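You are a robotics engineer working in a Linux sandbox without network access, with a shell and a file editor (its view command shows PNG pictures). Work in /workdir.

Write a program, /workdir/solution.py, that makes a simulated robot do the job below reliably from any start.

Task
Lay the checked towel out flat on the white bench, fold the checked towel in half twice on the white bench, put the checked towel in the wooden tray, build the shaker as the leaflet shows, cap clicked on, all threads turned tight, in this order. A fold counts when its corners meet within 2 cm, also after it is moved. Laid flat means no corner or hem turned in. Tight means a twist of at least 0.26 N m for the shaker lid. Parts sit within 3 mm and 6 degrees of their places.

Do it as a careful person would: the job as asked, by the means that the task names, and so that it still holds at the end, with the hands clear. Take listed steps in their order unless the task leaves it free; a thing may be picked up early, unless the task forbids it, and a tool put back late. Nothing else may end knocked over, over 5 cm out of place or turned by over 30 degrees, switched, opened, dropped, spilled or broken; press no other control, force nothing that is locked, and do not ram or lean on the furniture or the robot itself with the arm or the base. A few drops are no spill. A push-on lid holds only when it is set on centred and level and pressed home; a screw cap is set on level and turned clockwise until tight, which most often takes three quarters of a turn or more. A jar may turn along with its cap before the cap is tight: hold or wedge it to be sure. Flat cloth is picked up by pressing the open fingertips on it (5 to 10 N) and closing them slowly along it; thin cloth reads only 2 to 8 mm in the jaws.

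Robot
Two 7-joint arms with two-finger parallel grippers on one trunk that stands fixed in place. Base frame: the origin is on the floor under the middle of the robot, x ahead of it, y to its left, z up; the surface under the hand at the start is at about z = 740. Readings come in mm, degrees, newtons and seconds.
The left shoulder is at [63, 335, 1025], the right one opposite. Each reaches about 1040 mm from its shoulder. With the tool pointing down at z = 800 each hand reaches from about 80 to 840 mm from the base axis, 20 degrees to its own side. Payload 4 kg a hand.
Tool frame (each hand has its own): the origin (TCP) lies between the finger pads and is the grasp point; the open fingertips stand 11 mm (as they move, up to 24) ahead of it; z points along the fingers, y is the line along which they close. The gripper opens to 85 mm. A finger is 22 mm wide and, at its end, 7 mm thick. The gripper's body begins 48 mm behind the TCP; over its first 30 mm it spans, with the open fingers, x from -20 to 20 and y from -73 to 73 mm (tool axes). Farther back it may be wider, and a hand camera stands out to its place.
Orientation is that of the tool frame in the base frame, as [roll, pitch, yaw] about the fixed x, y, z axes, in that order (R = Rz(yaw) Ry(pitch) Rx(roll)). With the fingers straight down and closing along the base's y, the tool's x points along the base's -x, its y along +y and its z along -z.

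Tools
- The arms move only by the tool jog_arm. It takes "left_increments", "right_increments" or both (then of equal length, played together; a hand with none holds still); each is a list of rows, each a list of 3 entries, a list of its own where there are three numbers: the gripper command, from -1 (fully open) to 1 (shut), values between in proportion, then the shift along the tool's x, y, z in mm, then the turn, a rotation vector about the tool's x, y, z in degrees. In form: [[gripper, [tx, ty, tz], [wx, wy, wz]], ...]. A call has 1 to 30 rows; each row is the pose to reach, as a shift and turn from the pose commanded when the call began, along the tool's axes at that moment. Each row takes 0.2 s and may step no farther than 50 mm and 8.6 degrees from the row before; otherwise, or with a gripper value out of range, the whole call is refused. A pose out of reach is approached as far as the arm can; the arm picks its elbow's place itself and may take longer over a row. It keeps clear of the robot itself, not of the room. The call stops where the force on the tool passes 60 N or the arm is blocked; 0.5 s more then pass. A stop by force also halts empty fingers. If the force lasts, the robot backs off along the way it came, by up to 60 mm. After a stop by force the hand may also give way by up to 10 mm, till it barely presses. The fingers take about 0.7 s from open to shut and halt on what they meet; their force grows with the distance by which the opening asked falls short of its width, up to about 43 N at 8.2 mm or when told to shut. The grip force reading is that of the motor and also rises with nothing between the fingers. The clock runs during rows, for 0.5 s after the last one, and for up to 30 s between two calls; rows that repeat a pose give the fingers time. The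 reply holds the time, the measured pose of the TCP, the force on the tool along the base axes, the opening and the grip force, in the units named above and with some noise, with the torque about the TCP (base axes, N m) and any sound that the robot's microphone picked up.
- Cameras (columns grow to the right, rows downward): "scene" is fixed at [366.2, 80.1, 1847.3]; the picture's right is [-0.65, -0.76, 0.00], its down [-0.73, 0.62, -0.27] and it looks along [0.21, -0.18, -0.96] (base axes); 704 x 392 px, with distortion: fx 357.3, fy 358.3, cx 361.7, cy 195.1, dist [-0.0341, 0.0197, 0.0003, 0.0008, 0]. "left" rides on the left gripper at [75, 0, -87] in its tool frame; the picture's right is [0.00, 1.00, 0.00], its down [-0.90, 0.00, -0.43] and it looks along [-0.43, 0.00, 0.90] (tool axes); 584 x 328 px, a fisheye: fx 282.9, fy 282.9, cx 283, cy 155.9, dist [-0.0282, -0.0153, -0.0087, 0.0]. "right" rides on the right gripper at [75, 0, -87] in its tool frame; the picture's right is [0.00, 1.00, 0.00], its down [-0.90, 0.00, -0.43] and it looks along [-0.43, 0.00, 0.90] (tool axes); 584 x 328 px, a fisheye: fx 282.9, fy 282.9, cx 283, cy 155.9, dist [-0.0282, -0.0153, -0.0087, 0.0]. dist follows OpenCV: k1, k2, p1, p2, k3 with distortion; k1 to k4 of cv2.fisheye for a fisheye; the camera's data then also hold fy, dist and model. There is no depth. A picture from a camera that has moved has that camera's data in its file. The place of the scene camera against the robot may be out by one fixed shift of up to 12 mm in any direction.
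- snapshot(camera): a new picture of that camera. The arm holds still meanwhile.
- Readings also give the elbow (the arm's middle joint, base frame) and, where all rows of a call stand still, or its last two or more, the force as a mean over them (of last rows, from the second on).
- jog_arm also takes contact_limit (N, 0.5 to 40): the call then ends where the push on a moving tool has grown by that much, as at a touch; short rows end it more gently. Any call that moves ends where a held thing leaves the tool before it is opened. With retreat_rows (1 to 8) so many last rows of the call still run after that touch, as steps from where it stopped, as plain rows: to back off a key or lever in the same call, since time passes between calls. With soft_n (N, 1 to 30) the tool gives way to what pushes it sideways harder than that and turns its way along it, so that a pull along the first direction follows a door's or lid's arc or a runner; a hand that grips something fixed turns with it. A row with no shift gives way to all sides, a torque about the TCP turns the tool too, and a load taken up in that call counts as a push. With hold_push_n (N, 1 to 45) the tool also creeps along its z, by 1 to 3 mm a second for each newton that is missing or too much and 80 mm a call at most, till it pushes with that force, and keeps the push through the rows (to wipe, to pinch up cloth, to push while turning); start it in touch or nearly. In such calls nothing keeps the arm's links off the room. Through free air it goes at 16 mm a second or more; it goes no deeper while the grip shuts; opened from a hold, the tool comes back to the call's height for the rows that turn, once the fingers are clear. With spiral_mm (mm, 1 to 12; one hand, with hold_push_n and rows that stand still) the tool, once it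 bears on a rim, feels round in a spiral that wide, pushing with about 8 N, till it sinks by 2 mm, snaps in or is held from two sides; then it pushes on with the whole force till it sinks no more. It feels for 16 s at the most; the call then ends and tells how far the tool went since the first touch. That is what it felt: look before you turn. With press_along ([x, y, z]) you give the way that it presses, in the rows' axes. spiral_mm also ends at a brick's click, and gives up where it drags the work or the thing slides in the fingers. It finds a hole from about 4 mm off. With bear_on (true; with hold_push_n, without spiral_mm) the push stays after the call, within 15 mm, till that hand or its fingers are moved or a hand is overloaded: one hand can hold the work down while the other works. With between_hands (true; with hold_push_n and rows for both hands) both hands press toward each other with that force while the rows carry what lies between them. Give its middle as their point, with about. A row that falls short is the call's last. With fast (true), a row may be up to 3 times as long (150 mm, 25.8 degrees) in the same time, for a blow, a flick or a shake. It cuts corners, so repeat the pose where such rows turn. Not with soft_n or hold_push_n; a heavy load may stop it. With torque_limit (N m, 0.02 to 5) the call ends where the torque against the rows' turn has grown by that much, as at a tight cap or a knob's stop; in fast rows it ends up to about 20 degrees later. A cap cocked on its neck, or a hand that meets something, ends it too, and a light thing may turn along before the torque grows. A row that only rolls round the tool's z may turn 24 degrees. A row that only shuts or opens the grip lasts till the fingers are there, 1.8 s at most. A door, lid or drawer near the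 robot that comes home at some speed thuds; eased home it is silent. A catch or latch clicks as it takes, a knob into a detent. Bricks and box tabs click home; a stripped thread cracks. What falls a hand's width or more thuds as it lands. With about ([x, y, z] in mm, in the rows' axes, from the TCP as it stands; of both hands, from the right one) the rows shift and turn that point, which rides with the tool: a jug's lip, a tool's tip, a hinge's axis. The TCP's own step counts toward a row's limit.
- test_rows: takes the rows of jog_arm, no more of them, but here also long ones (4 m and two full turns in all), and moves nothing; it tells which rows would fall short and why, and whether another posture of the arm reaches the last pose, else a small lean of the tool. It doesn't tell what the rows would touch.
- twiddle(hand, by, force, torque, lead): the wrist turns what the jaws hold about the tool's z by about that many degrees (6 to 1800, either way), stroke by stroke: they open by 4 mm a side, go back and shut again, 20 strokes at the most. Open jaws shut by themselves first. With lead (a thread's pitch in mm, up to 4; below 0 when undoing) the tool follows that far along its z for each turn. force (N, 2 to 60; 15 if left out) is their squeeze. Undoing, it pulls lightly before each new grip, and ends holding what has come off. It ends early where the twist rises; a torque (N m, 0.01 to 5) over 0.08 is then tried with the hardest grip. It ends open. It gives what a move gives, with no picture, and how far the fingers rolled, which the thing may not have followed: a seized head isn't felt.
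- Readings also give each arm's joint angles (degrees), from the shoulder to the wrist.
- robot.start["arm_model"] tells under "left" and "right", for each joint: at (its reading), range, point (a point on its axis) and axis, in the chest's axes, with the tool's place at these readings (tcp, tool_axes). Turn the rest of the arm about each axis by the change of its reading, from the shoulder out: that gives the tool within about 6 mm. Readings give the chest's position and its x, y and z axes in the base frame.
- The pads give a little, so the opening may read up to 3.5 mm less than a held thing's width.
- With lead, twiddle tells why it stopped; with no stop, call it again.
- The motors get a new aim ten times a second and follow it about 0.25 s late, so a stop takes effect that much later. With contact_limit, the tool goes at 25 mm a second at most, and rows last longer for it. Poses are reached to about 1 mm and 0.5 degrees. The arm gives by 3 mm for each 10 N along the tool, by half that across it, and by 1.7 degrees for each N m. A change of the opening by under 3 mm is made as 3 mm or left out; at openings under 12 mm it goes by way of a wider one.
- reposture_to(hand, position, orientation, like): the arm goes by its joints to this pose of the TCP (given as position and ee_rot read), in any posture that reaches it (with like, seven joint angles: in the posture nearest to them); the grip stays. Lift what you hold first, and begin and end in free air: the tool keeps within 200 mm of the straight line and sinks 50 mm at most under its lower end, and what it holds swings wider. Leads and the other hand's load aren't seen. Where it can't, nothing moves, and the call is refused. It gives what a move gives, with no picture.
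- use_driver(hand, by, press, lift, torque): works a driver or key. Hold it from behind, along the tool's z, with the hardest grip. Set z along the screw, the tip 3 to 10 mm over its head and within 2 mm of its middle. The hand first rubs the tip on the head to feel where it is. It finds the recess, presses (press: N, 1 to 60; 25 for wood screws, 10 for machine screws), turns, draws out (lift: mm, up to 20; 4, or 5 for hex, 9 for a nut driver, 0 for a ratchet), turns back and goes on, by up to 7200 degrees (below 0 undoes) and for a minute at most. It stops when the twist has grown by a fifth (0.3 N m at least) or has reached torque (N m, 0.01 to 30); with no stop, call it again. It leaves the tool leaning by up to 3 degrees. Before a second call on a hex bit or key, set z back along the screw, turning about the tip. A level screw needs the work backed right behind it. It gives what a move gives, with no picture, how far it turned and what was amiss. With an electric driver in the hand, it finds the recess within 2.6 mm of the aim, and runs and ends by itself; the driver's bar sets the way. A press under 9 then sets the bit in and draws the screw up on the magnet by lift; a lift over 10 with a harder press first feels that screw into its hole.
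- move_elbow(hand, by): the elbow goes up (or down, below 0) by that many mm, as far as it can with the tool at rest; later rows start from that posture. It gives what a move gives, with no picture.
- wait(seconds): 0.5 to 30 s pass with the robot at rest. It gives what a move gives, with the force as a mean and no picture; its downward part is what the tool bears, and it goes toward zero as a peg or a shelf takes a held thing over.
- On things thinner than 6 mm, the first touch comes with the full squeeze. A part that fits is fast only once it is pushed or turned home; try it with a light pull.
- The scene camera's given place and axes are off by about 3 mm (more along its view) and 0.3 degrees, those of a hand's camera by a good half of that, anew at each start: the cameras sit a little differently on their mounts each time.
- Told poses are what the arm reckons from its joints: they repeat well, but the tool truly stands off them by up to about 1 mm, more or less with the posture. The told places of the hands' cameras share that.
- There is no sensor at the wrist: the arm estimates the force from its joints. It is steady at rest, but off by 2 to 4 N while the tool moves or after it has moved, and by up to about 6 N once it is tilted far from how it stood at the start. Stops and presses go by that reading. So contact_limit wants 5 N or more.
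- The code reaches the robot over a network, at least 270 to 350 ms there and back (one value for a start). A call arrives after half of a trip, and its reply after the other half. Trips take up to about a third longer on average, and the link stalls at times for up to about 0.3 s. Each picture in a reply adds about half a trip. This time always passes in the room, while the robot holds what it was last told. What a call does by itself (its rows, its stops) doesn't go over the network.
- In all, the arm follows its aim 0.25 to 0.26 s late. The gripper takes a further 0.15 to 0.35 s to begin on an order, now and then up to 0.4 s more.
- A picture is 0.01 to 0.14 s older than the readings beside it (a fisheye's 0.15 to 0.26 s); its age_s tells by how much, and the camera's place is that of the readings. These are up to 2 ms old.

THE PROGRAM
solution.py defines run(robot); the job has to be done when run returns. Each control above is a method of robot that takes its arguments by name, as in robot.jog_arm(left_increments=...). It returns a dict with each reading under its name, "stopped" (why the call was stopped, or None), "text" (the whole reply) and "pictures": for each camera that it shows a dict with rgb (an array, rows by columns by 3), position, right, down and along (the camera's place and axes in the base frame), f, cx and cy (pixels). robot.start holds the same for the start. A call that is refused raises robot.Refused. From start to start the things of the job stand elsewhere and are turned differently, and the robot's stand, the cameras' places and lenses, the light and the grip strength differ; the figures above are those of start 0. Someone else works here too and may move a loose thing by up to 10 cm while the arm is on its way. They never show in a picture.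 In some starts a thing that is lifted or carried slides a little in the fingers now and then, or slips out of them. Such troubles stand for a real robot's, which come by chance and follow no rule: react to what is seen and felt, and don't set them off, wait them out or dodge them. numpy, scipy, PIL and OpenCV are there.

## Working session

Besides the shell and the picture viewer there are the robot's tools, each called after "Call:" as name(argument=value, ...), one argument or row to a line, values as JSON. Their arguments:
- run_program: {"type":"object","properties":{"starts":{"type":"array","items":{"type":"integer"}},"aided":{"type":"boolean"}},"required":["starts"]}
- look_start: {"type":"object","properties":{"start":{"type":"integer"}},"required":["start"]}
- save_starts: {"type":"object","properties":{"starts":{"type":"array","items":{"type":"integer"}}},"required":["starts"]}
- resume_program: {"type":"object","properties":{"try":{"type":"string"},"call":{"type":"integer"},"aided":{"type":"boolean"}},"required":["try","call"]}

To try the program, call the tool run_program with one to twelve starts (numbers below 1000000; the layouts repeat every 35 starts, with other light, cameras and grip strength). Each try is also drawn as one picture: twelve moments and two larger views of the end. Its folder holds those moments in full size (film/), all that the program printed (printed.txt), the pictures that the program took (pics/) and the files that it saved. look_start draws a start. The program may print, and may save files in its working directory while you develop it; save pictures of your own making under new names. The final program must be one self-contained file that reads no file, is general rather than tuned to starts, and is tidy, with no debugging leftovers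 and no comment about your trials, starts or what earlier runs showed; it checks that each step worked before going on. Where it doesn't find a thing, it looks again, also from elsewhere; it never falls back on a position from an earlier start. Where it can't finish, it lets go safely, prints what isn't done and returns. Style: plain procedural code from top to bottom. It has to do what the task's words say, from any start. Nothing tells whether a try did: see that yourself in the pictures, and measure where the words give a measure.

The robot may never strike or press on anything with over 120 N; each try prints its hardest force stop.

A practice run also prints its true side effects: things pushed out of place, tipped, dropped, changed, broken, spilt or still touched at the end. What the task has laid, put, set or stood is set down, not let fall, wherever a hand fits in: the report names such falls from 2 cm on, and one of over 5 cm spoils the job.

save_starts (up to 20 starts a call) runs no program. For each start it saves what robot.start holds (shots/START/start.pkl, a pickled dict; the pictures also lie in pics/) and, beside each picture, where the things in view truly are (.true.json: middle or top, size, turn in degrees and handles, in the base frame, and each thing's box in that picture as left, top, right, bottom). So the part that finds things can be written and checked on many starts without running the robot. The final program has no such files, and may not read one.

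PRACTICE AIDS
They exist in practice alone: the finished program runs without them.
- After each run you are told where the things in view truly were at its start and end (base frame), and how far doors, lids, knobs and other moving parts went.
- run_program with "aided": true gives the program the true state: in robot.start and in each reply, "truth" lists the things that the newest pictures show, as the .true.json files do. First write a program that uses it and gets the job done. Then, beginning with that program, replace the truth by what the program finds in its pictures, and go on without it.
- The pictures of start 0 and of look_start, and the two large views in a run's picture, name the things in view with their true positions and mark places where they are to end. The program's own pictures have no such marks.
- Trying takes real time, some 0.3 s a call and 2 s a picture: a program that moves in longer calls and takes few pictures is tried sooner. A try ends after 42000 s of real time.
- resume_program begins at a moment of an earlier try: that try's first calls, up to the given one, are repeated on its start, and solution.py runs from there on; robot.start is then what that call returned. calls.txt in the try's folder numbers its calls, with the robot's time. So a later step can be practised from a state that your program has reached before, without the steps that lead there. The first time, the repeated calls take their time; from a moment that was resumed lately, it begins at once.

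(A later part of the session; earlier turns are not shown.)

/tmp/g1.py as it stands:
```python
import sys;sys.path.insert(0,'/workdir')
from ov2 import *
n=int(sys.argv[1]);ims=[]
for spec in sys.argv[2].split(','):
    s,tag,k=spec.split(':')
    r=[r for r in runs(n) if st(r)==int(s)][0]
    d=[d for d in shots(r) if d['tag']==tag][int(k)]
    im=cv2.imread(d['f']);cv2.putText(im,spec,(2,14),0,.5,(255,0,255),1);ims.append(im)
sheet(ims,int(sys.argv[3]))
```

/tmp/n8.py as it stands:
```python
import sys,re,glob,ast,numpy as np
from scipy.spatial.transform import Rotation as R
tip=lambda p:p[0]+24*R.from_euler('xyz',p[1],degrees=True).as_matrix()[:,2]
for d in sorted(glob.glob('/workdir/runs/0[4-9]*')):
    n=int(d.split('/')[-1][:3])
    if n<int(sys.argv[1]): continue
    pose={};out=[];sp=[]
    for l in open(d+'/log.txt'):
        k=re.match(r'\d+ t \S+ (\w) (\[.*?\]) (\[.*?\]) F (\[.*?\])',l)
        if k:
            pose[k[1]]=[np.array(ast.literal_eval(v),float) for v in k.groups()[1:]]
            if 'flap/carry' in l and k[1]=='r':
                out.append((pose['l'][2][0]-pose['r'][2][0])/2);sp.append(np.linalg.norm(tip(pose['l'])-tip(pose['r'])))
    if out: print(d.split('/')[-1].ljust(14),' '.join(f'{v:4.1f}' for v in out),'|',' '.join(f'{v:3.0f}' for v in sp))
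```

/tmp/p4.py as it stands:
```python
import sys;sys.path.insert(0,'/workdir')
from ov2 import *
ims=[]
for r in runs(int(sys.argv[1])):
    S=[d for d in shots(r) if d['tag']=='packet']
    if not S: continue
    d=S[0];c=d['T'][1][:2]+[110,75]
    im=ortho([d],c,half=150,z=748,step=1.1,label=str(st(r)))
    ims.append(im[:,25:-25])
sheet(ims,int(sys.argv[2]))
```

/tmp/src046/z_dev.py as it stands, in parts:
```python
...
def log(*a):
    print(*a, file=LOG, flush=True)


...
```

```bash
cd /workdir; sed -n '250,330p' runs/046_start27/log.txt | grep -v -E "^   (AT|TR|LF)" | cut -c1-200; for s in 0 14 17 2 20 22 23 28 3 33 9; do echo == $s; awk '/>> overhang/{f=1} f&&/^[0-9]+ t .* l /{printf "%s/%s(%s) ", $(NF-14), $(NF-13), $NF; n++} n>9{print ""; exit}' runs/046_start$s/log.txt; done
```

```text
    >> left side 2
64 t 170.8 l [385.1, 137.0, 859.9] [151, 10, -6] F [2.3, -1.1, -1.2] gap 85.1 0.0 q [9, 31, 2, 115, -40, 52, 26] el [272, 302, 1387] take_left_side/swing 
65 t 178.3 r [577.3, -32.8, 929.6] [-180, 0, 0] F [0.0, -0.8, 0.4] gap 85.1 0.0 q [30, 44, 0, 62, 0, 74, -29] el [318, -189, 1326] take_left_side/swing 
66 t 180.8 r [562.1, 80.6, 775.1] [180, 15, 0] F [1.0, 0.8, -1.4] gap 0.0 21.3 q [35, 75, -2, 27, -6, 91, -35] el [397, -103, 1136] fold_along/take_left_side 
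67 t 182.5 r [563.3, 81.3, 767.0] [180, 15, 0] F [-0.5, -1.8, 7.7] gap 0.0 21.7 q [35, 75, -2, 27, -6, 90, -35] el [397, -103, 1133] take_left_side/bear 
68 t 183.8 l [379.1, 99.8, 818.9] [151, 11, -6] F [1.1, -1.7, -2.2] gap 85.1 0.0 q [12, 36, -1, 116, -44, 44, 27] el [305, 284, 1364] <genexpr>/grip_overhang 
69 t 184.8 l [367.1, 101.1, 777.5] [151, 11, -6] F [0.7, -0.7, -1.9] gap 85.1 0.0 q [10, 42, -4, 119, -49, 37, 34] el [336, 288, 1340] <genexpr>/grip_overhang 
70 t 187.9 l [351.9, 99.9, 726.7] [151, 11, -6] F [1.0, -2.0, -1.8] gap 85.1 0.0 q [6, 49, -10, 122, -56, 27, 44] el [377, 300, 1300] <genexpr>/grip_overhang 
71 t 190.2 l [366.9, 58.4, 776.5] [152, 10, -5] F [1.4, -1.6, -2.4] gap 85.1 0.1 q [15, 42, -6, 117, -51, 34, 30] el [334, 264, 1337] <genexpr>/grip_overhang 
72 snap left 85.1 under
   TW under 72 [[380, 102, 782], [370, -191, 742], [374, -196, 743], [380, 99, 776]] 0.52 782.0
73 t 194.7 l [369.2, 95.4, 767.8] [151, 11, -6] F [2.2, -1.2, -1.1] gap 4.5 4.8 q [9, 43, -6, 119, -50, 35, 35] el [345, 288, 1332] <genexpr>/grip_overhang 
74 t 197.0 l [369.2, 95.5, 770.9] [152, 11, -6] F [1.6, -2.1, -0.2] gap 2.6 25.0 q [10, 43, -6, 119, -49, 35, 34] el [342, 287, 1335] grip_overhang/clamp 
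    >> overhang 2.6
75 snap left 2.6 c shut
   TW c shut 75 [[388, 103, 779], [368, -186, 742], [372, -192, 743], [382, 100, 779]] 0.51 779.0
76 t 199.0 r [562.5, 80.6, 785.1] [180, 15, 0] F [2.2, -0.8, -1.9] gap 0.0 22.2 q [35, 74, -2, 26, -6, 92, -35] el [396, -104, 1140] fold_along/take_left_side 
77 t 201.1 l [383.6, 77.7, 826.7] [165, 0, 0] F [-0.5, -0.6, -1.7] gap 1.9 23.0 q [34, 29, 9, 120, -37, 30, 5] el [231, 220, 1393] take_left_side/carry 
78 t 202.7 r [577.3, 101.8, 860.8] [-180, 0, 0] F [-0.1, 2.0, -0.3] gap 80.6 0.0 q [40, 60, 2, 42, -1, 78, -39] el [342, -98, 1234] fold_along/take_left_side 
79 snap right 80.6 rod
   TW rod 79 [[402, 83, 838], [365, -183, 742], [369, -189, 742], [450, 46, 751]] 0.49 838.0
    >> rod end moved [7. 2.]
80 t 205.0 r [580.4, 107.8, 810.1] [178, 0, -1] F [-0.2, -0.4, -0.7] gap 44.5 0.1 q [41, 66, 2, 38, -1, 77, -41] el [352, -80, 1197] take_left_side/scoop 
81 t 207.5 r [580.4, 108.1, 770.0] [178, 0, -1] F [0.5, 0.3, 0.1] gap 44.5 0.0 q [41, 68, 2, 40, -1, 73, -41] el [357, -75, 1179] take_left_side/scoop 
82 snap right 44.5 scoop
   TW scoop 82 [[402, 83, 838], [365, -183, 742], [369, -189, 742], [450, 46, 751]] 0.49 838.0
83 t 211.2 r [581.2, 97.2, 764.5] [175, 0, -1] F [0.0, 0.4, 7.6] gap 12.8 1.2 q [42, 69, 4, 40, 0, 74, -42] el [354, -70, 1176] scoop/bear 
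84 t 217.9 r [582.1, 95.1, 764.7] [174, 0, -1] F [0.3, 0.5, 4.4] gap 7.7 5.7 q [42, 69, 4, 39, 0, 75, -42] el [355, -69, 1172] scoop/clamp 
85 t 224.3 r [581.4, 95.0, 765.0] [174, 0, -1] F [0.6, 0.2, 3.3] gap 4.5 7.7 q [42, 69, 4, 40, 0, 74, -42] el [354, -70, 1175] scoop/clamp 
86 t 226.3 r [581.5, 94.7, 765.0] [174, 0, -1] F [1.0, 0.6, 2.0] gap 2.9 27.1 q [42, 69, 4, 40, 1, 75, -42] el [354, -69, 1174] scoop/clamp 
    >> scoop 2.9
87 snap right 2.9 scooped
   TW scooped 87 [[402, 81, 839], [371, -172, 742], [375, -178, 743], [457, 35, 743]] 0.45 839.0
88 t 229.0 l [393.4, 90.3, 817.8] [165, 0, 0] F [0.7, 0.7, 0.3] gap 1.9 23.7 q [31, 30, 8, 120, -38, 29, 8] el [245, 225, 1388] flap/carry 
88 t 229.0 r [600.4, 90.7, 809.7] [171, -1, 0] F [-0.1, -0.5, -0.4] gap 2.9 27.7 q [42, 72, 6, 24, 2, 89, -41] el [361, -65, 1152] flap/carry 
89 t 231.5 l [392.9, 166.3, 837.8] [170, 0, 0] F [0.5, -0.5, -1.2] gap 1.9 23.3 q [29, 25, 14, 122, -29, 34, 8] el [221, 247, 1405] flap/carry 
89 t 231.5 r [605.4, 183.1, 840.7] [-176, -9, -1] F [1.4, -0.6, -0.9] gap 2.9 27.4 q [46, 68, 4, 29, 0, 75, -45] el [337, -56, 1183] flap/carry 
90 t 233.5 l [394.8, 89.1, 895.2] [180, 0, 0] F [-0.3, 1.1, -0.8] gap 1.9 23.9 q [52, 25, 23, 107, -12, 50, -23] el [174, 191, 1405] flap/carry 
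90 t 233.5 r [612.4, 107.2, 892.1] [-179, -1, 0] F [0.4, 1.4, -1.8] gap 2.9 27.6 q [39, 65, 2, 25, -2, 88, -38] el [361, -96, 1202] flap/carry 
91 snap left 1.9 f2 top
   TW f2 top 91 [[413, 89, 909], [403, -69, 741], [408, -66, 743], [529, 88, 773]] 0.3 909.0
== 0
2.3/42.8(take_left_side/carry) 2.3/42.6(flap/carry) 2.3/43.1(flap/carry) 2.3/42.4(flap/carry) 2.3/42.4(flap/carry) 2.3/42.7(flap/carry) 2.3/42.8(flap/carry) 2.3/43.0(flap/carry) 2.3/43.3(flap/carry) 2.3/43.2(flap/carry) 
== 14
2.4/41.7(take_left_side/carry) 2.4/41.6(flap/carry) 2.4/41.8(flap/carry) 2.4/41.4(flap/carry) 2.4/41.5(flap/carry) 2.4/42.0(flap/carry) 2.4/41.8(flap/carry) 2.4/41.9(flap/carry) 2.4/41.7(flap/carry) 2.4/41.9(flap/carry) 
== 17
2.4/40.8(take_left_side/carry) 2.4/40.4(flap/carry) 2.4/40.6(flap/carry) 2.4/40.8(flap/carry) 2.4/40.5(flap/carry) 2.4/40.8(flap/carry) 2.4/40.7(flap/carry) 2.4/40.5(flap/carry) 2.4/40.7(flap/carry) 2.4/40.6(flap/carry) 
== 2
2.5/32.8(take_left_side/carry) 2.5/32.6(flap/carry) 2.5/32.8(flap/carry) 2.5/32.9(flap/carry) 2.5/32.5(flap/carry) 2.5/33.3(flap/carry) 2.5/32.6(flap/carry) 2.5/33.0(flap/carry) 2.5/33.0(flap/carry) 2.5/32.7(flap/carry) 
== 20
2.4/32.0(take_left_side/carry) 2.4/31.5(flap/carry) 2.4/31.8(flap/carry) 2.4/32.0(flap/carry) 2.4/32.0(flap/carry) 2.4/31.8(flap/carry) 2.4/31.7(flap/carry) 2.4/32.1(flap/carry) 2.4/31.6(flap/carry) 2.4/31.3(flap/carry) 
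== 22
2.4/43.5(take_left_side/carry) 2.4/43.3(flap/carry) 2.4/43.6(flap/carry) 2.4/43.5(flap/carry) 2.4/44.0(flap/carry) 2.4/43.7(flap/carry) 2.4/43.4(flap/carry) 2.4/43.8(flap/carry) 2.4/44.0(flap/carry) 2.4/43.9(flap/carry) 
== 23
2.4/22.2(take_left_side/carry) 2.4/21.5(flap/carry) 2.4/21.7(flap/carry) 2.4/21.3(flap/carry) 2.4/22.1(flap/carry) 2.4/21.2(flap/carry) 2.4/21.3(flap/carry) 2.4/21.8(flap/carry) 2.4/21.5(flap/carry) 2.4/21.8(flap/carry) 
== 28
2.4/40.8(take_left_side/carry) 2.4/40.9(flap/carry) 2.4/41.2(flap/carry) 2.4/40.4(flap/carry) 2.4/40.5(flap/carry) 2.4/40.5(flap/carry) 2.4/40.2(flap/carry) 2.4/40.7(flap/carry) 2.4/40.7(flap/carry) 2.4/40.6(flap/carry) 
== 3
2.4/40.7(take_left_side/carry) 2.4/41.0(flap/carry) 2.4/41.2(flap/carry) 2.4/41.6(flap/carry) 2.4/40.5(flap/carry) 2.4/40.4(flap/carry) 2.4/41.6(flap/carry) 2.4/40.7(flap/carry) 2.4/41.3(flap/carry) 2.4/40.7(flap/carry) 
== 33
2.3/21.8(take_left_side/carry) 2.3/22.1(flap/carry) 2.3/21.8(flap/carry) 2.3/21.9(flap/carry) 2.3/21.6(flap/carry) 2.3/22.7(flap/carry) 2.3/21.6(flap/carry) 2.3/21.8(flap/carry) 2.3/21.4(flap/carry) 2.3/22.2(flap/carry) 
== 9
2.3/42.5(take_left_side/carry) 2.3/41.6(flap/carry) 2.3/41.5(flap/carry) 2.3/41.3(flap/carry) 2.3/42.3(flap/carry) 2.3/41.9(flap/carry) 2.3/41.6(flap/carry) 2.3/41.6(flap/carry) 2.3/42.2(flap/carry) 2.3/41.3(flap/carry) 
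```

```bash
cd /workdir; cat src/a_motion.py; cat src/z_dev.py | cut -c1-200
```

```text
"""Lays the towel flat, folds it twice, puts it in the tray and builds the shaker. Units: mm, degrees, newtons."""
import math
import re

import cv2
import numpy as np
from scipy.optimize import least_squares, minimize
from scipy.spatial.transform import Rotation

TOP = 740.0
UP = np.array([0.0, 0.0, 1.0])
HANDS = ("left", "right")
SHOULDER = {"left": np.array([63.0, 335.0, 1025.0]), "right": np.array([63.0, -335.0, 1025.0])}
UPRIGHT = (0, 0, 0)

now = {}    # the robot, its last reply, what it has heard, and the opening last asked of each hand
aim = {}    # the yaw and tilt with which each hand carries the cloth
scene = {}  # what the cameras have found


class Trouble(Exception):
    """A step has not worked."""


# ---------------------------------------------------------------- geometry

def unit(v):
    return np.array(v, float) / np.linalg.norm(v)


def heading(angle):
    return np.array([math.cos(math.radians(angle)), math.sin(math.radians(angle)), 0.0])


def bearing(v):
    return math.degrees(math.atan2(v[1], v[0]))


def left_of(v):
    return np.array([-v[1], v[0]])


def turn(vector):
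    return Rotation.from_rotvec(np.asarray(vector, float), degrees=True).as_matrix()


def turn_vector(r):
    return Rotation.from_matrix(r).as_rotvec(degrees=True)


def down(yaw):
    """Fingers straight down, with the hand's camera on the side that yaw points to."""
    return turn(UP * yaw) @ np.diag([1.0, -1.0, -1.0])


def yaw_across(direction, near):
    """The yaw nearest to near at which the fingers close along this direction."""
    return (bearing(direction) - near) % 180 - 90 + near


def tip_reach(opening):
    """How far the fingertips stand ahead of the TCP."""
    return math.sqrt(57 ** 2 - (opening / 2 - 5.5) ** 2) - 33


def wrist_span(hand, p, r):
    return np.linalg.norm(p - 309.5 * r[:, 2] - SHOULDER[hand])


def lean(hand, p, yaw, tilt=UPRIGHT, nearest=290):
    """Fingers down and tilted as asked, leant further where the wrist would be too far from the shoulder or too near."""
    axis, r, angle = heading(bearing(p - SHOULDER[hand]) - 90), turn(tilt) @ down(yaw), 0.0
    while wrist_span(hand, p, turn(axis * angle) @ r) > 720 and angle < 75:
        angle += 0.5
    while wrist_span(hand, p, turn(axis * angle) @ r) < nearest and angle > -45:
        angle -= 0.5
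    return turn(axis * angle) @ r


def by_tips(hand, tips, yaw, tilt=UPRIGHT, opening=0):
    """The pose that has the point between the fingertips at tips."""
    r = lean(hand, tips + 24 * UP, yaw, tilt)
    return tips - tip_reach(opening) * r[:, 2], r, opening


def by_finger(point, r, opening, side):
    """The pose that has the tip of one finger at this point; the other lies to this side along the tool's y."""
    return point - r[:, 2] * tip_reach(opening) + side * r[:, 1] * opening / 2, r, opening


def level_tilt(hand, tips, yaw):
    """The least tilt with which the hand reaches this place while its two fingertips stay level."""
    tilts = [heading(yaw + 90) * angle for angle in sorted(range(-15, 16), key=abs)]
    return next((tilt for tilt in tilts if wrist_span(hand, tips + 24 * UP, turn(tilt) @ down(yaw)) < 719), UPRIGHT)


def rolled(hand, tips, roll, least_pitch=0):
    """Fingers closing sideways and pointing to the left by roll."""
    for pitch in np.arange(least_pitch, 30.5, 0.5):
        tilt = turn([roll, 0, 0]) @ turn([0, pitch, 0])
        r = tilt @ down(0)
        if wrist_span(hand, tips - 24 * r[:, 2], r) >= 262:
            break
    return lean(hand, tips + 24 * UP, 0, turn_vector(tilt), 240)


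def line(p0, r0, p, r, opening, step=45, count=1):
    """The poses along a straight way, in at least count rows."""
    w = turn_vector(r @ r0.T)
    count = max(count, math.ceil(np.linalg.norm(p - p0) / step), math.ceil(np.linalg.norm(w) / 7.5))
    return [(p0 + (p - p0) * k / count, turn(w * k / count) @ r0, opening) for k in range(1, count + 1)]


def jaws_first(path):
    """The fingers follow an order later than the arm does, so they get theirs two rows early."""
    return [(p, r, later[2]) for (p, r, _), later in zip(path, path[2:] + path[-1:] * 2)]


def tool_pose(hand, angles):
    model = now["robot"].start["arm_model"][hand]
    r, p = np.eye(3), np.array(now["robot"].start["chest position"], float)
    for axis, point, at, angle in zip(model["axis"], model["point"], model["at"], angles):
        step = turn(unit(axis) * (angle - at))
        p, r = p + r @ (point - step @ point), r @ step
    return r @ model["tcp"] + p, r @ np.array(model["tool_axes"]).T


def upright_posture(hand, p, r):
    """Joint angles for this pose with the elbow up."""
    model = now["robot"].start["arm_model"][hand]
    limits = np.array(model["range"])

    def miss(angles):
        position, orientation = tool_pose(hand, angles)
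        return np.r_[position - p, 5 * turn_vector(orientation @ r.T), 0.05 * angles[2]]
    best = None
    for roll in (0, 110, -110):
        first = [bearing(p - SHOULDER[hand]) * model["axis"][0][2], 25, 0, 85, 0, 70, roll]
        fit = least_squares(miss, first, bounds=(limits[:, 0] + 3, limits[:, 1] - 3), max_nfev=40)
        if best is None or fit.cost < best.cost - 0.1:
            best = fit
        if best.cost < 0.05:
            break
    return best.x


# ---------------------------------------------------------------- readings and motion

def pos(hand):
    return np.array(now["reply"][hand + "_position"], float)


def rot(hand):
    return Rotation.from_euler("xyz", now["reply"][hand + "_ee_rot"], degrees=True).as_matrix()


def tip(hand, opening=0):
    return pos(hand) + tip_reach(opening) * rot(hand)[:, 2]


def gap(hand):
    return now["reply"][hand + "_finger_gap"]


def here(hand, opening, shift=(0, 0, 0)):
    return pos(hand) + shift, rot(hand), opening


def call(control, **arguments):
    """Runs one of the robot's controls, and gives the reason why it stopped, or an empty text."""
    now["reply"] = reply = getattr(now["robot"], control)(**arguments)
    log_reply(control, arguments, reply)  #dev
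    now["heard"] += "".join(re.findall(r"heard:.*", reply["text"]))
    stopped = reply["stopped"] or ""
    if "blocked" in stopped or "passed its limit" in stopped:
        raise Trouble("an arm met something on its way")
    return stopped


def rows_to(hand, path):
    p0, r0 = pos(hand), rot(hand)
    return [[float(np.clip(1 - opening / 42.5, -1, 1)), (r0.T @ (p - p0)).tolist(), turn_vector(r0.T @ r).tolist()]
            for p, r, opening in path]


def play(paths, **options):
    """Takes one hand or both through lists of (position, orientation, opening). Gives the reason for a stop."""
    fine = {hand: [here(hand, 0)] for hand in paths}
    for poses in zip(*paths.values()):
        count = max(len(line(*fine[hand][-1][:2], *pose, 48)) for hand, pose in zip(paths, poses))
        for hand, pose in zip(paths, poses):
            fine[hand] += line(*fine[hand][-1][:2], *pose, 48, count)
    stopped = call("jog_arm", **{hand + "_increments": rows_to(hand, path[1:31]) for hand, path in fine.items()}, **options)
    now.update({hand: path[:31][-1][2] for hand, path in fine.items()})
    done = int(re.search(r"row (\d+)|$", stopped)[1] or 30)
    still_held = "left the tool" in stopped and all(gap(hand) > 0.4 for hand in paths)
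    rest = {hand: path[done + 1:] for hand, path in fine.items() if path[done + 1:]}
    if stopped and not still_held:
        return stopped
    return play(rest, **options) if rest else ""


def move(hand, p, r=None, opening=None, step=45, **options):
    r, opening = rot(hand) if r is None else r, now[hand] if opening is None else opening
    return play({hand: line(pos(hand), rot(hand), np.array(p, float), r, opening, step)}, **options)


def glide(goals):
    """Straight ways for one hand or both, ending together."""
    play({hand: [goal] for hand, goal in goals.items()})


def swing(hand, p, r):
    """Goes to a pose by the joints, and ends with the elbow up."""
    p = np.array(p, float)
    try:
        call("reposture_to", hand=hand, position=p.tolist(), like=upright_posture(hand, p, r).tolist(),
             orientation=Rotation.from_matrix(r).as_euler("xyz", degrees=True).tolist())
    except now["robot"].Refused:
        log("    >> REFUSED swing", hand, p.round())  #dev
        move(hand, p, r)


def jaws(hand, opening):
    play({hand: [here(hand, opening)]})


def sink(hand, z, limit=6):
    """Goes gently down to this height. Tells whether it touched something on the way."""
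    return "changed by" in move(hand, np.r_[pos(hand)[:2], z], step=2.5, contact_limit=limit)


def bear(paths, newtons, **options):
    """Presses with this force over and above what the hands read in free air."""
    idle = np.mean([now["reply"][hand + "_force"][2] for hand in paths])
    return play(paths, hold_push_n=float(np.clip(newtons + idle, max(4, newtons - 3), min(45, newtons + 8))), **options)


def downward(hand):
    return (-rot(hand)[2]).tolist()


import time, traceback
LOG = open("log.txt", "w")
DEV = dict(n=0, pics=0, tag="", t0=time.time())
SHORT = {"wire mixing ball": "ball", "strainer": "strainer", "carry ring": "ring", "shaker lid": "lid", "spout cap": "cap", "shaker bottle": "bottle"}


class Cap(BaseException):
    pass


def log(*a):
    print(*a, file=LOG, flush=True)


def log_reply(control, arguments, reply):
    DEV["n"] += 1
    if reply["t"] > CAP:
        raise Cap()
    who = [f.name for f in traceback.extract_stack()[:-2] if f.name not in ("play", "move", "call")][-2:]
    for h in HANDS:
        if arguments.get("hand") == h or h + "_increments" in arguments:
            log(DEV["n"], "t", reply["t"], h[0], reply[h + "_position"], [round(v) for v in reply[h + "_ee_rot"]], "F", reply[h + "_force"], "gap", reply[h + "_finger_gap"], reply[h + "_finger_force"]
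    for text in reply["text"].split("\n"):
        if text and not text.startswith(("t:", "left_", "right_", "chest", "left joints allow", "right joints allow", "hardest", "stops so far", "stopped")):
            log("    !!", text)


def mark(tag):
    DEV["tag"] = tag


def log_snap(hand, reply):
    DEV["n"] += 1
    log(DEV["n"], "snap", hand, gap(hand), DEV["tag"])
    for t in reply.get("truth", []):
        if t["name"] == "checked towel":
            log("   TW", DEV["tag"], DEV["n"], [[int(a) for a in c] for c in t["own_corners"]], t["lies_open"], t["top_z"])
        elif t["name"] in SHORT:
            log("   AT", SHORT[t["name"]], t["centre"], t["tilt"], t["yaw"], t["foot_top_z"])
        elif t["name"] == "shaker leaflet":
            log("   LF", t["centre"], t["yaw"], t["tilt"])
        elif t["name"] == "linen tray":
            log("   TR", t["top"], t["yaw"] + 90)


def tw(tag, hand):
    mark(tag)
    snap(hand)
    mark("")


def which(robot):
    st = robot.start
    v = np.array(st["left_position"][:2] + st["right_position"][:2] + list(st["pictures"]["scene"]["position"]) + list(st["pictures"]["right"]["position"]) + list(st["pictures"]["left"]["position"]))
    s = min(TAB, key=lambda s: np.linalg.norm(np.array(TAB[s]) - v))
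    return s if np.linalg.norm(np.array(TAB[s]) - v) < 2 else None


def dump_towel():
    p = np.array([scene["edge"] + 200, scene["middle"][1] - 280, 1000])
    rise(); swing("right", p, lean("right", p, 0))
    p = np.r_[scene["middle"] + [0, 100], 1000]
    move("left", np.r_[max(pos("left")[0], 380), pos("left")[1], 960]); swing("left", p, lean("left", p, -90)); jaws("left", 85)
    outline = towel_outline([snap("left")], scene["middle"], 330)
    if outline is not None and outline.mean(0)[1] < tray_rim(0, 500):
        c = outline[np.linalg.norm(outline - outline.mean(0), axis=1).argmin()]
        pinch({"left": (c, -90)}, 60)
        sweep({"left": np.r_[c, 1130]}, 9)
        sweep({"left": np.r_[scene["tray"][0] + [0, 60], 1130]}, 9)
        sweep({"left": np.r_[scene["tray"][0] + [0, 40], 830]}, 8)
        let_go(["left"], 50, 160)


def trials(name, offsets):
    grip = None
    for off in offsets:
        if grip is None:
            grip = grasp(name)
            if not bring(name, grip, scene["work"]):
                grip = None
                continue
        work = scene["work"]
        scene["work"] = work + off
        ok = seat(name, grip)
        scene["work"] = work
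        log("    >> TRIAL", name, off, ok)
        if ok:
            z = TOP + SEATS[name][0] + grip[2] + 0.3
            play({"right": [(np.r_[work + grip[:2], z], rot("right"), 72)] * 4 + [(np.r_[work + grip[:2], z], rot("right"), 0)] * 5})
            if off is offsets[-1]:
                jaws("right", 72); rise(); del loose[name]
                return
            move("right", pos("right") + 45 * UP, step=10)
        else:
            rise(TOP + 190 + grip[2])
            set_down(name, grip, side_place())
            grip = None


def trial_run(v):
    stand_bottle()
    fit("strainer", set_on)
    true_up_camera()
    for name in ("ring", "lid"):
        if v.get(name):
            trials(name, v[name])


def cap_trial():
    stand_bottle()
    for k in range(CAPS):
        grip = grasp("cap")
        log("    >> TILT", scene["tilt"])
        tip_over(grip)
    locate("cap")


FORCE = False


def dev_run(steps):
    s = which(now["robot"])
    v = VARIANTS.get(s, {})
    globals().update(v)
    log("    >> variant", s, v)
    try:
        try:
            if v.get("SKIP"):
                make_room(find_scene())
                raise Trouble("skipped")
            for name, step in steps[:4]:
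                log("    >> STEP", name, now["reply"]["t"])
                step()
        except Trouble as e:
            log("    !! TROUBLE", e, [f.name for f in traceback.extract_tb(e.__traceback__)])
            print("TROUBLE", e)
            if not v.get("SKIP"):
                tw("trouble", "left"); snap("right")
                let_go_safely()
            if not TOWEL_ONLY:
                dump_towel()
        if not TOWEL_ONLY:
            log("    >> STEP shaker", now["reply"]["t"])
            cap_trial() if v.get("CAPS") else trial_run(v) if v.get("ring") or v.get("lid") else build_shaker()
        log("    >> STEP end", now["reply"]["t"])
    except Cap:
        log("    !! CAP")
    except Exception as e:
        log("    !! EXC", traceback.format_exc())
        print("EXC", traceback.format_exc().split("\n")[-2][:100])
        let_go_safely()
```

```bash
cd /workdir; cat > /tmp/q1.py <<'E'
import re,sys,glob,ast
import numpy as np
from scipy.spatial.transform import Rotation as R
for run in sys.argv[1].split(','):
  for f in sorted(glob.glob('/workdir/runs/%03d_start*/log.txt'%int(run))):
    L=open(f).read().split('\n')
    edge=None;last=None;out=[];st=0
    for i,l in enumerate(L):
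        m=re.match(r'\s+>> scene \[.*?\] ([\d.]+)',l)
        if m: edge=float(m[1])
        m=re.match(r'\d+ t \S+ l (\[.*?\]) (\[.*?\]) F (\[.*?\]) gap (\S+) (\S+)',l)
        if m:
            last=m
            if st in(1,2): out.append('%s/%.0f'%(m[4],float(m[5]))); st+=1
        m=re.match(r'\s+TW c shut \d+ (\[\[.*?\]\])',l)
        if m:
            c=np.array(ast.literal_eval(m[1]),float)
            p=np.array(ast.literal_eval(last[1]));r=R.from_euler('xyz',ast.literal_eval(last[2]),degrees=True).as_matrix()
            tips=p+24*r[:,2]
            a=(c[0]-tips)@r; d=(c[3]-tips)@r
            out.append('A %s D %s g %s/%.0f'%(a.round().astype(int),d.round().astype(int),last[4],float(last[5]))); st=1
        m=re.match(r'\s+TW f2 open \d+ (\[\[.*?\]\])',l)
        if m:
            c=np.array(ast.literal_eval(m[1]),float); out.append('max %.0f'%max(np.linalg.norm(x-y) for x in c for y in c))
    if out: print(f.split('/')[3],edge,*out)
E
python3 /tmp/q1.py 41,42,43,44,46; python3 /tmp/g1.py 46 "27:under:0,27:c shut:0,3:under:0,3:c shut:0" 2
```

```text
041_start0 331.1 A [  7   0 -39] D [  4   0 -40] g 2.3/43 2.3/43 2.3/43 max 7
041_start1 382.6 A [  8   1 -43] D [  5   1 -41] g 2.4/40 2.4/40 2.4/40 max 20
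041_start14 279.0 A [  4   0 -39] D [  3   1 -40] g 2.4/42 2.4/42 2.4/42 max 16
041_start17 228.7 A [  1   0 -40] D [  1   1 -39] g 2.4/41 2.4/41 2.4/41 max 13
041_start2 382.4 A [  3   0 -40] D [ -1   1 -39] g 2.9/33 2.5/34 2.5/32 max 9
041_start20 230.1 A [  1  -1 -33] D [  0   0 -35] g 2.8/27 2.4/27 2.4/27 max 12
041_start21 328.3 A [ -1  -1 -35] D [  0   0 -39] g 2.4/30 2.4/30 2.4/30 max 12
041_start23 330.0 A [  2   0 -39] D [  1   1 -40] g 2.4/22 2.4/22 2.4/22 max 9
041_start27 380.8 A [  7  -1 -39] D [  4   1 -40] g 2.9/28 2.6/28 2.6/28 max 15
041_start28 330.6 A [  7   0 -39] D [  3   0 -39] g 2.4/41 2.4/41 2.4/41 max 40
041_start32 380.7 A [  1   0 -38] D [  2   0 -40] g 2.5/31 2.5/31 2.5/30 max 10
041_start9 281.1 A [  9  -1 -40] D [  8   0 -40] g 2.7/42 2.3/42 2.0/41 max 15
043_start1052 383.1 A [ -1  -1 -38] D [  0   1 -39] g 2.3/24 2.3/24 2.3/23 max 17
043_start1054 329.5 A [  4   0 -38] D [  7   1 -40] g 2.4/34 2.4/35 2.4/35 max 11
043_start1055 380.7 A [  8   0 -40] D [  4   1 -41] g 2.8/38 2.4/38 2.4/38 max 14
043_start1056 329.7 A [  6   1 -40] D [  2   2 -39] g 2.9/41 2.5/41 2.5/41 max 11
043_start1058 380.9 A [  1   0 -35] D [ -1   1 -33] g 3.7/32 2.3/33 2.3/33 max 33
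043_start1062 330.6 A [  6  -1 -39] D [  2   0 -40] g 2.5/32 2.5/32 2.5/32 max 13
043_start1074 282.0 A [  1   0 -36] D [  3   1 -35] g 3.0/40 2.2/41 2.2/41 max 11
043_start1076 383.7 A [  2  -1 -40] D [  0   0 -39] g 2.8/45 2.4/44 2.4/45 max 8
043_start1077 383.0 A [ 16 -11 -47] D [ 11  -1 -50] g 2.4/39 2.4/40 2.4/40 max 11
043_start1081 330.8 A [  0   0 -38] D [ -1   1 -35] g 2.9/39 2.3/38 2.3/39 max 6
043_start1083 382.5 A [  2  -1 -38] D [  1   0 -40] g 2.4/45 2.4/44 2.4/44 max 14
043_start1084 378.6 A [ 15  -8 -45] D [ 13  -2 -48] g 2.5/24 2.5/24 2.5/24 max 15
044_start1087 380.2 A [  3  -1 -38] D [  0   0 -39] g 2.4/26 2.4/25 2.4/26 max 13
044_start1088 382.1 A [  5   0 -37] D [  2   1 -39] g 2.4/41 2.4/40 2.4/40 max 20
044_start1094 280.6 A [  8   0 -39] D [  5   1 -41] g 2.7/31 2.3/31 2.3/31 max 14
044_start1098 281.7 A [  4   0 -39] D [ -1   1 -40] g 2.5/43 2.5/43 2.5/43 max 10
044_start1101 331.0 A [  0  -1 -36] D [ -2   1 -37] g 2.4/21 2.4/22 2.4/22 max 8
044_start1103 380.6 A [  1   0 -32] D [ -1   1 -29] g 3.6/32 2.4/32 2.4/32 max 13
044_start1104 332.9 A [  3  -1 -39] D [  2   1 -39] g 2.3/34 2.3/34 2.3/34 max 7
044_start1107 332.8 A [  3  -1 -38] D [  2   0 -39] g 2.3/38 2.3/39 2.3/39 max 16
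044_start1114 379.1 A [  1   0 -36] D [  1   0 -37] g 2.3/36 2.3/36 2.3/36 max 11
044_start1115 231.2 A [  3   0 -39] D [  0   1 -38] g 3.7/23 2.3/23 2.3/23 max 14
044_start1119 380.1 A [ 13   0 -45] D [ 16   3 -50] g 2.5/41 2.5/41 2.5/41 max 16
046_start0 331.0 A [  5   0 -39] D [  1   0 -39] g 2.3/43 2.3/43 2.3/43 max 18
046_start14 279.0 A [  9   0 -39] D [  6   0 -40] g 2.4/42 2.4/42 2.4/42 max 14
046_start17 228.5 A [  5  -1 -40] D [  3   1 -40] g 2.4/41 2.4/41 2.4/40 max 9
046_start2 382.4 A [  4  -1 -39] D [  1   0 -39] g 2.5/33 2.5/33 2.5/33 max 7
046_start20 230.0 A [  3   0 -36] D [ -1   1 -35] g 3.6/32 2.4/32 2.4/32 max 13
046_start22 328.7 A [  2  -1 -35] D [  3   0 -34] g 2.8/44 2.4/44 2.4/43 max 11
046_start23 330.2 A [  6  -1 -39] D [  3   1 -40] g 2.9/22 2.4/22 2.4/22 max 11
046_start27 380.8 A [ 16  -3 -38] D [ 10   0 -36] g 2.6/25 1.9/23 1.9/24 max 199
046_start28 330.5 A [  4  -1 -38] D [  3   0 -40] g 2.4/41 2.4/41 2.4/41 max 8
046_start3 383.3 A [  5   0 -39] D [  3   0 -40] g 2.4/41 2.4/41 2.4/41 max 10
046_start33 379.2 A [ -1  -1 -36] D [ -2   0 -34] g 3.6/22 2.3/22 2.3/22 max 10
046_start9 281.0 A [  3  -1 -40] D [  1   0 -40] g 2.7/42 2.3/42 2.3/42 max 13
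```

View /tmp/v.png

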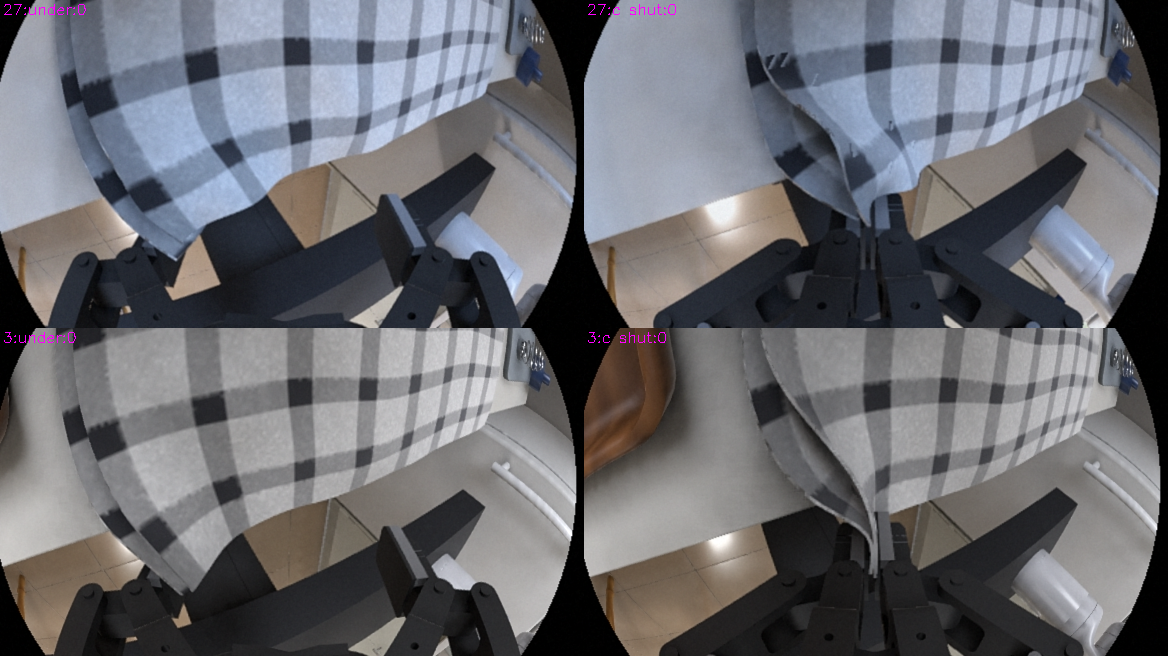

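```bash
cd /workdir; python3 /tmp/n12.py 46; python3 /tmp/n8.py 46; python3 /tmp/p6.py 46; python3 /tmp/p4.py 46 6
```

```text
046 0    e331 l1 32 36 34 | FLAT AD 454 BC 456 AB 309 CD 316 z 1,1 1.0 top 9 gapR -2 gapL 35 30 32 32 30 36 38 30 30
046 14   e279 l1 34 34 36 | FLAT AD 459 BC 450 AB 300 CD 315 z 1,5 1.0 top 15 gapR 18 gapL 4 26 32 36 34 34 36 32 32
046 17   e228 l1 32 36 36 | FLAT AD 451 BC 452 AB 308 CD 314 z 1,1 1.0 top 10 gapR 0 gapL 22 26 34 36 34 32 32 30 30 | l1 32 34 36 | FLAT AD 457 BC 456 AB 309 CD 315 z 1,1 1.0 top 6 gapR -3 gapL 16 30 34 36 34 32 3
046 2    e382 l1 34 34 34 | FLAT AD 455 BC 457 AB 310 CD 316 z 1,1 1.0 top 9 gapR -3 gapL 10 30 32 32 32 36 36 28 30
046 20   e230 l1 32 34 34 | FLAT AD 453 BC 458 AB 310 CD 313 z 3,1 1.0 top 9 gapR -1 gapL 0 32 34 34 34 34 36 32 30
046 22   e329 l1 34 34 34 | FLAT AD 459 BC 457 AB 310 CD 314 z 1,1 1.0 top 6 gapR 15 gapL 16 32 34 34 34 34 36 34 32
046 23   e330 l1 34 34 34 | FLAT AD 454 BC 456 AB 308 CD 315 z 3,1 1.0 top 9 gapR 4 gapL 13 30 32 32 30 36 38 30 32 | l1 32 32 34 | FLAT AD 454 BC 458 AB 309 CD 316 z 3,1 1.0 top 10 gapR 3 gapL 14 30 32 32 30 36 36
046 27   e381 l1 34 34 34 | FLAT AD 456 BC 458 AB 310 CD 312 z 1,1 1.0 top 8 gapR -2 gapL 10 32 36 36 34 32 34 32 30 | l1 32 34 36 | FLAT AD 459 BC 457 AB 308 CD 312 z 1,1 1.0 top 9 gapR 0 gapL 7 32 36 36 34 34 34 
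046 28   e330 l1 34 34 34 | FLAT AD 459 BC 445 AB 307 CD 314 z 1,5 1.0 top 13 gapR -10 gapL 14 22 32 32 32 36 36 34 32
046 3    e383 l1 32 36 36 | FLAT AD 455 BC 455 AB 306 CD 314 z 6,1 1.0 top 6 gapR 0 gapL 19 30 36 36 34 32 34 32 34
046 33   e379 l1 34 34 34 | FLAT AD 456 BC 457 AB 309 CD 315 z 1,1 1.0 top 8 gapR 0 gapL -1 30 32 34 34 34 38 30 32
046 9    e281 l1 34 34 34 | FLAT AD 449 BC 453 AB 308 CD 315 z 2,1 0.99 top 8 gapR 11 gapL 5 32 34 34 34 34 36 32 30 | l1 32 34 36 | FLAT AD 449 BC 454 AB 307 CD 314 z 3,1 0.99 top 10 gapR 10 gapL 5 34 34 34 34 34 
046_start0     -0.6  2.6  2.0 -0.5  0.1  1.6  1.0  1.1  0.8  1.2 | 205 215 216 213 212 213 213 212 212 212
046_start14     0.5  0.8  0.3  1.2  0.7  1.0  1.3  0.2  0.9  0.8 | 213 218 217 218 219 218 217 219 218 217
046_start17     0.7  0.3  0.2  0.2  0.0 -0.7  0.3 -0.8 -1.0  0.2 | 209 217 218 218 218 218 218 217 219 218
046_start2      0.9  1.8  1.9  0.2  1.1  1.4  2.1  0.6  2.2  1.8 | 204 217 218 216 216 217 217 216 216 217
046_start20    -0.5  0.3  0.6  0.8 -0.2  0.2 -0.8 -0.0  0.0  0.0 | 208 217 219 218 219 217 218 219 217 218
046_start22    -0.4  0.2 -0.6  0.3  0.6  0.5  0.5 -0.8 -0.3 -0.2 | 207 219 218 218 218 218 218 218 218 218
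046_start23    -0.4 -0.1  0.8  2.5  0.7 -0.2  0.4  0.3  0.1  0.7 | 208 217 216 219 216 215 216 216 214 216
046_start27     0.4 -0.4 -0.3  1.1  0.3 -0.1 -1.0 -1.9 -2.0 -2.2 | 208 217 219 218 218 218 219 218 218 218
046_start28     0.9  0.5  0.8  1.0  0.5  0.5 -0.2 -0.3  0.1 -0.2 | 203 214 214 214 213 214 214 214 214 214
046_start3      1.4  1.9  1.1  1.2  0.8  0.2 -0.2 -0.9 -0.3 -0.3 | 206 218 218 217 218 217 219 218 217 218
046_start33     0.4 -0.4  0.5  0.2 -0.8 -0.7 -0.6 -0.8  0.5  0.1 | 204 214 215 215 215 214 217 214 215 215
046_start9      0.8  0.6  0.5  0.3 -0.1  0.7  0.4  0.4  0.2  0.4 | 203 215 215 215 214 214 215 216 215 214
046:27    ten  0.4 -0.4 -0.3 gap 2.9 dB   6, 11 tip 580, 107 sq-tip   3,  7 sq-B 219 rot -2,0,-1 move  0.8,-12.2, 0.6 g13 F [0.0, 0.0, 8.0] idle 0
046:17    ten  0.7  0.3  0.2 gap 2.4 dB   2,  5 tip 428, -43 sq-tip   4,  7 sq-B 225 rot -2,0,-1 move  2.4,-11.4, 1.3 g12 F [-0.0, 3.0, 11.0] idle 3
046:9     ten  0.8  0.6  0.5 gap 2.3 dB   3,  5 tip 476, -44 sq-tip   3,  7 sq-B 222 rot -2,0,-1 move  1.1,-12.1, 1.5 g12 F [-1.0, 2.0, 10.0] idle 1
046:28    ten  0.9  0.5  0.8 gap 2.4 dB   2,  6 tip 525,   2 sq-tip   3,  7 sq-B 212 rot -2,0,-2 move  0.3,-13.1, 1.1 g11 F [-1.0, 3.0, 7.0] idle -1
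046:33    ten  0.4 -0.4  0.5 gap 2.9 dB   2,  3 tip 574, -39 sq-tip   3,  7 sq-B 220 rot -2,0,-1 move  1.2,-11.8, 1.2 g13 F [1.0, 2.0, 12.0] idle 2
046:14    ten  0.5  0.8  0.3 gap 3.2 dB   2,  6 tip 481,  59 sq-tip   4,  7 sq-B 228 rot -2,0,-1 move  2.0,-10.5, 0.8 g13 F [0.0, 0.0, 7.0] idle -1
046:22    ten -0.4  0.2 -0.6 gap 2.4 dB   2,  5 tip 526,  43 sq-tip   4,  6 sq-B 224 rot -2,0,-1 move  2.5,-12.0, 1.4 g12 F [-1.0, 2.0, 10.0] idle 1
046:3     ten  1.4  1.9  1.1 gap 2.4 dB   1,  4 tip 580,  52 sq-tip   3,  7 sq-B 224 rot -2,0,0 move  0.7,-11.9, 1.7 g13 F [-1.0, 5.0, 10.0] idle 1
046:2     ten  0.9  1.8  1.9 gap 2.5 dB   3,  6 tip 578, -39 sq-tip   3,  6 sq-B 223 rot -2,0,-1 move  0.6,-12.3, 0.5 g13 F [-3.0, 2.0, 10.0] idle 2
046:20    ten -0.5  0.3  0.6 gap 2.4 dB   3,  4 tip 429,   6 sq-tip   4, 10 sq-B 226 rot -2,0,-2 move  1.0,-11.0, 1.9 g12 F [1.0, 3.0, 8.0] idle 0
046:23    ten -0.4 -0.1  0.8 gap 2.9 dB   1,  4 tip 528, -41 sq-tip   3,  7 sq-B 219 rot -2,0,0 move  1.2,-13.0, 2.4 g14 F [-1.0, 2.0, 7.0] idle -1
046:0     ten -0.6  2.6  2.0 gap 2.1 dB   5, 10 tip 528,  58 sq-tip   3,  7 sq-B 214 rot -3,0,-2 move  1.3,-11.1, 1.6 g15 F [0.0, 2.0, 12.0] idle 2
```

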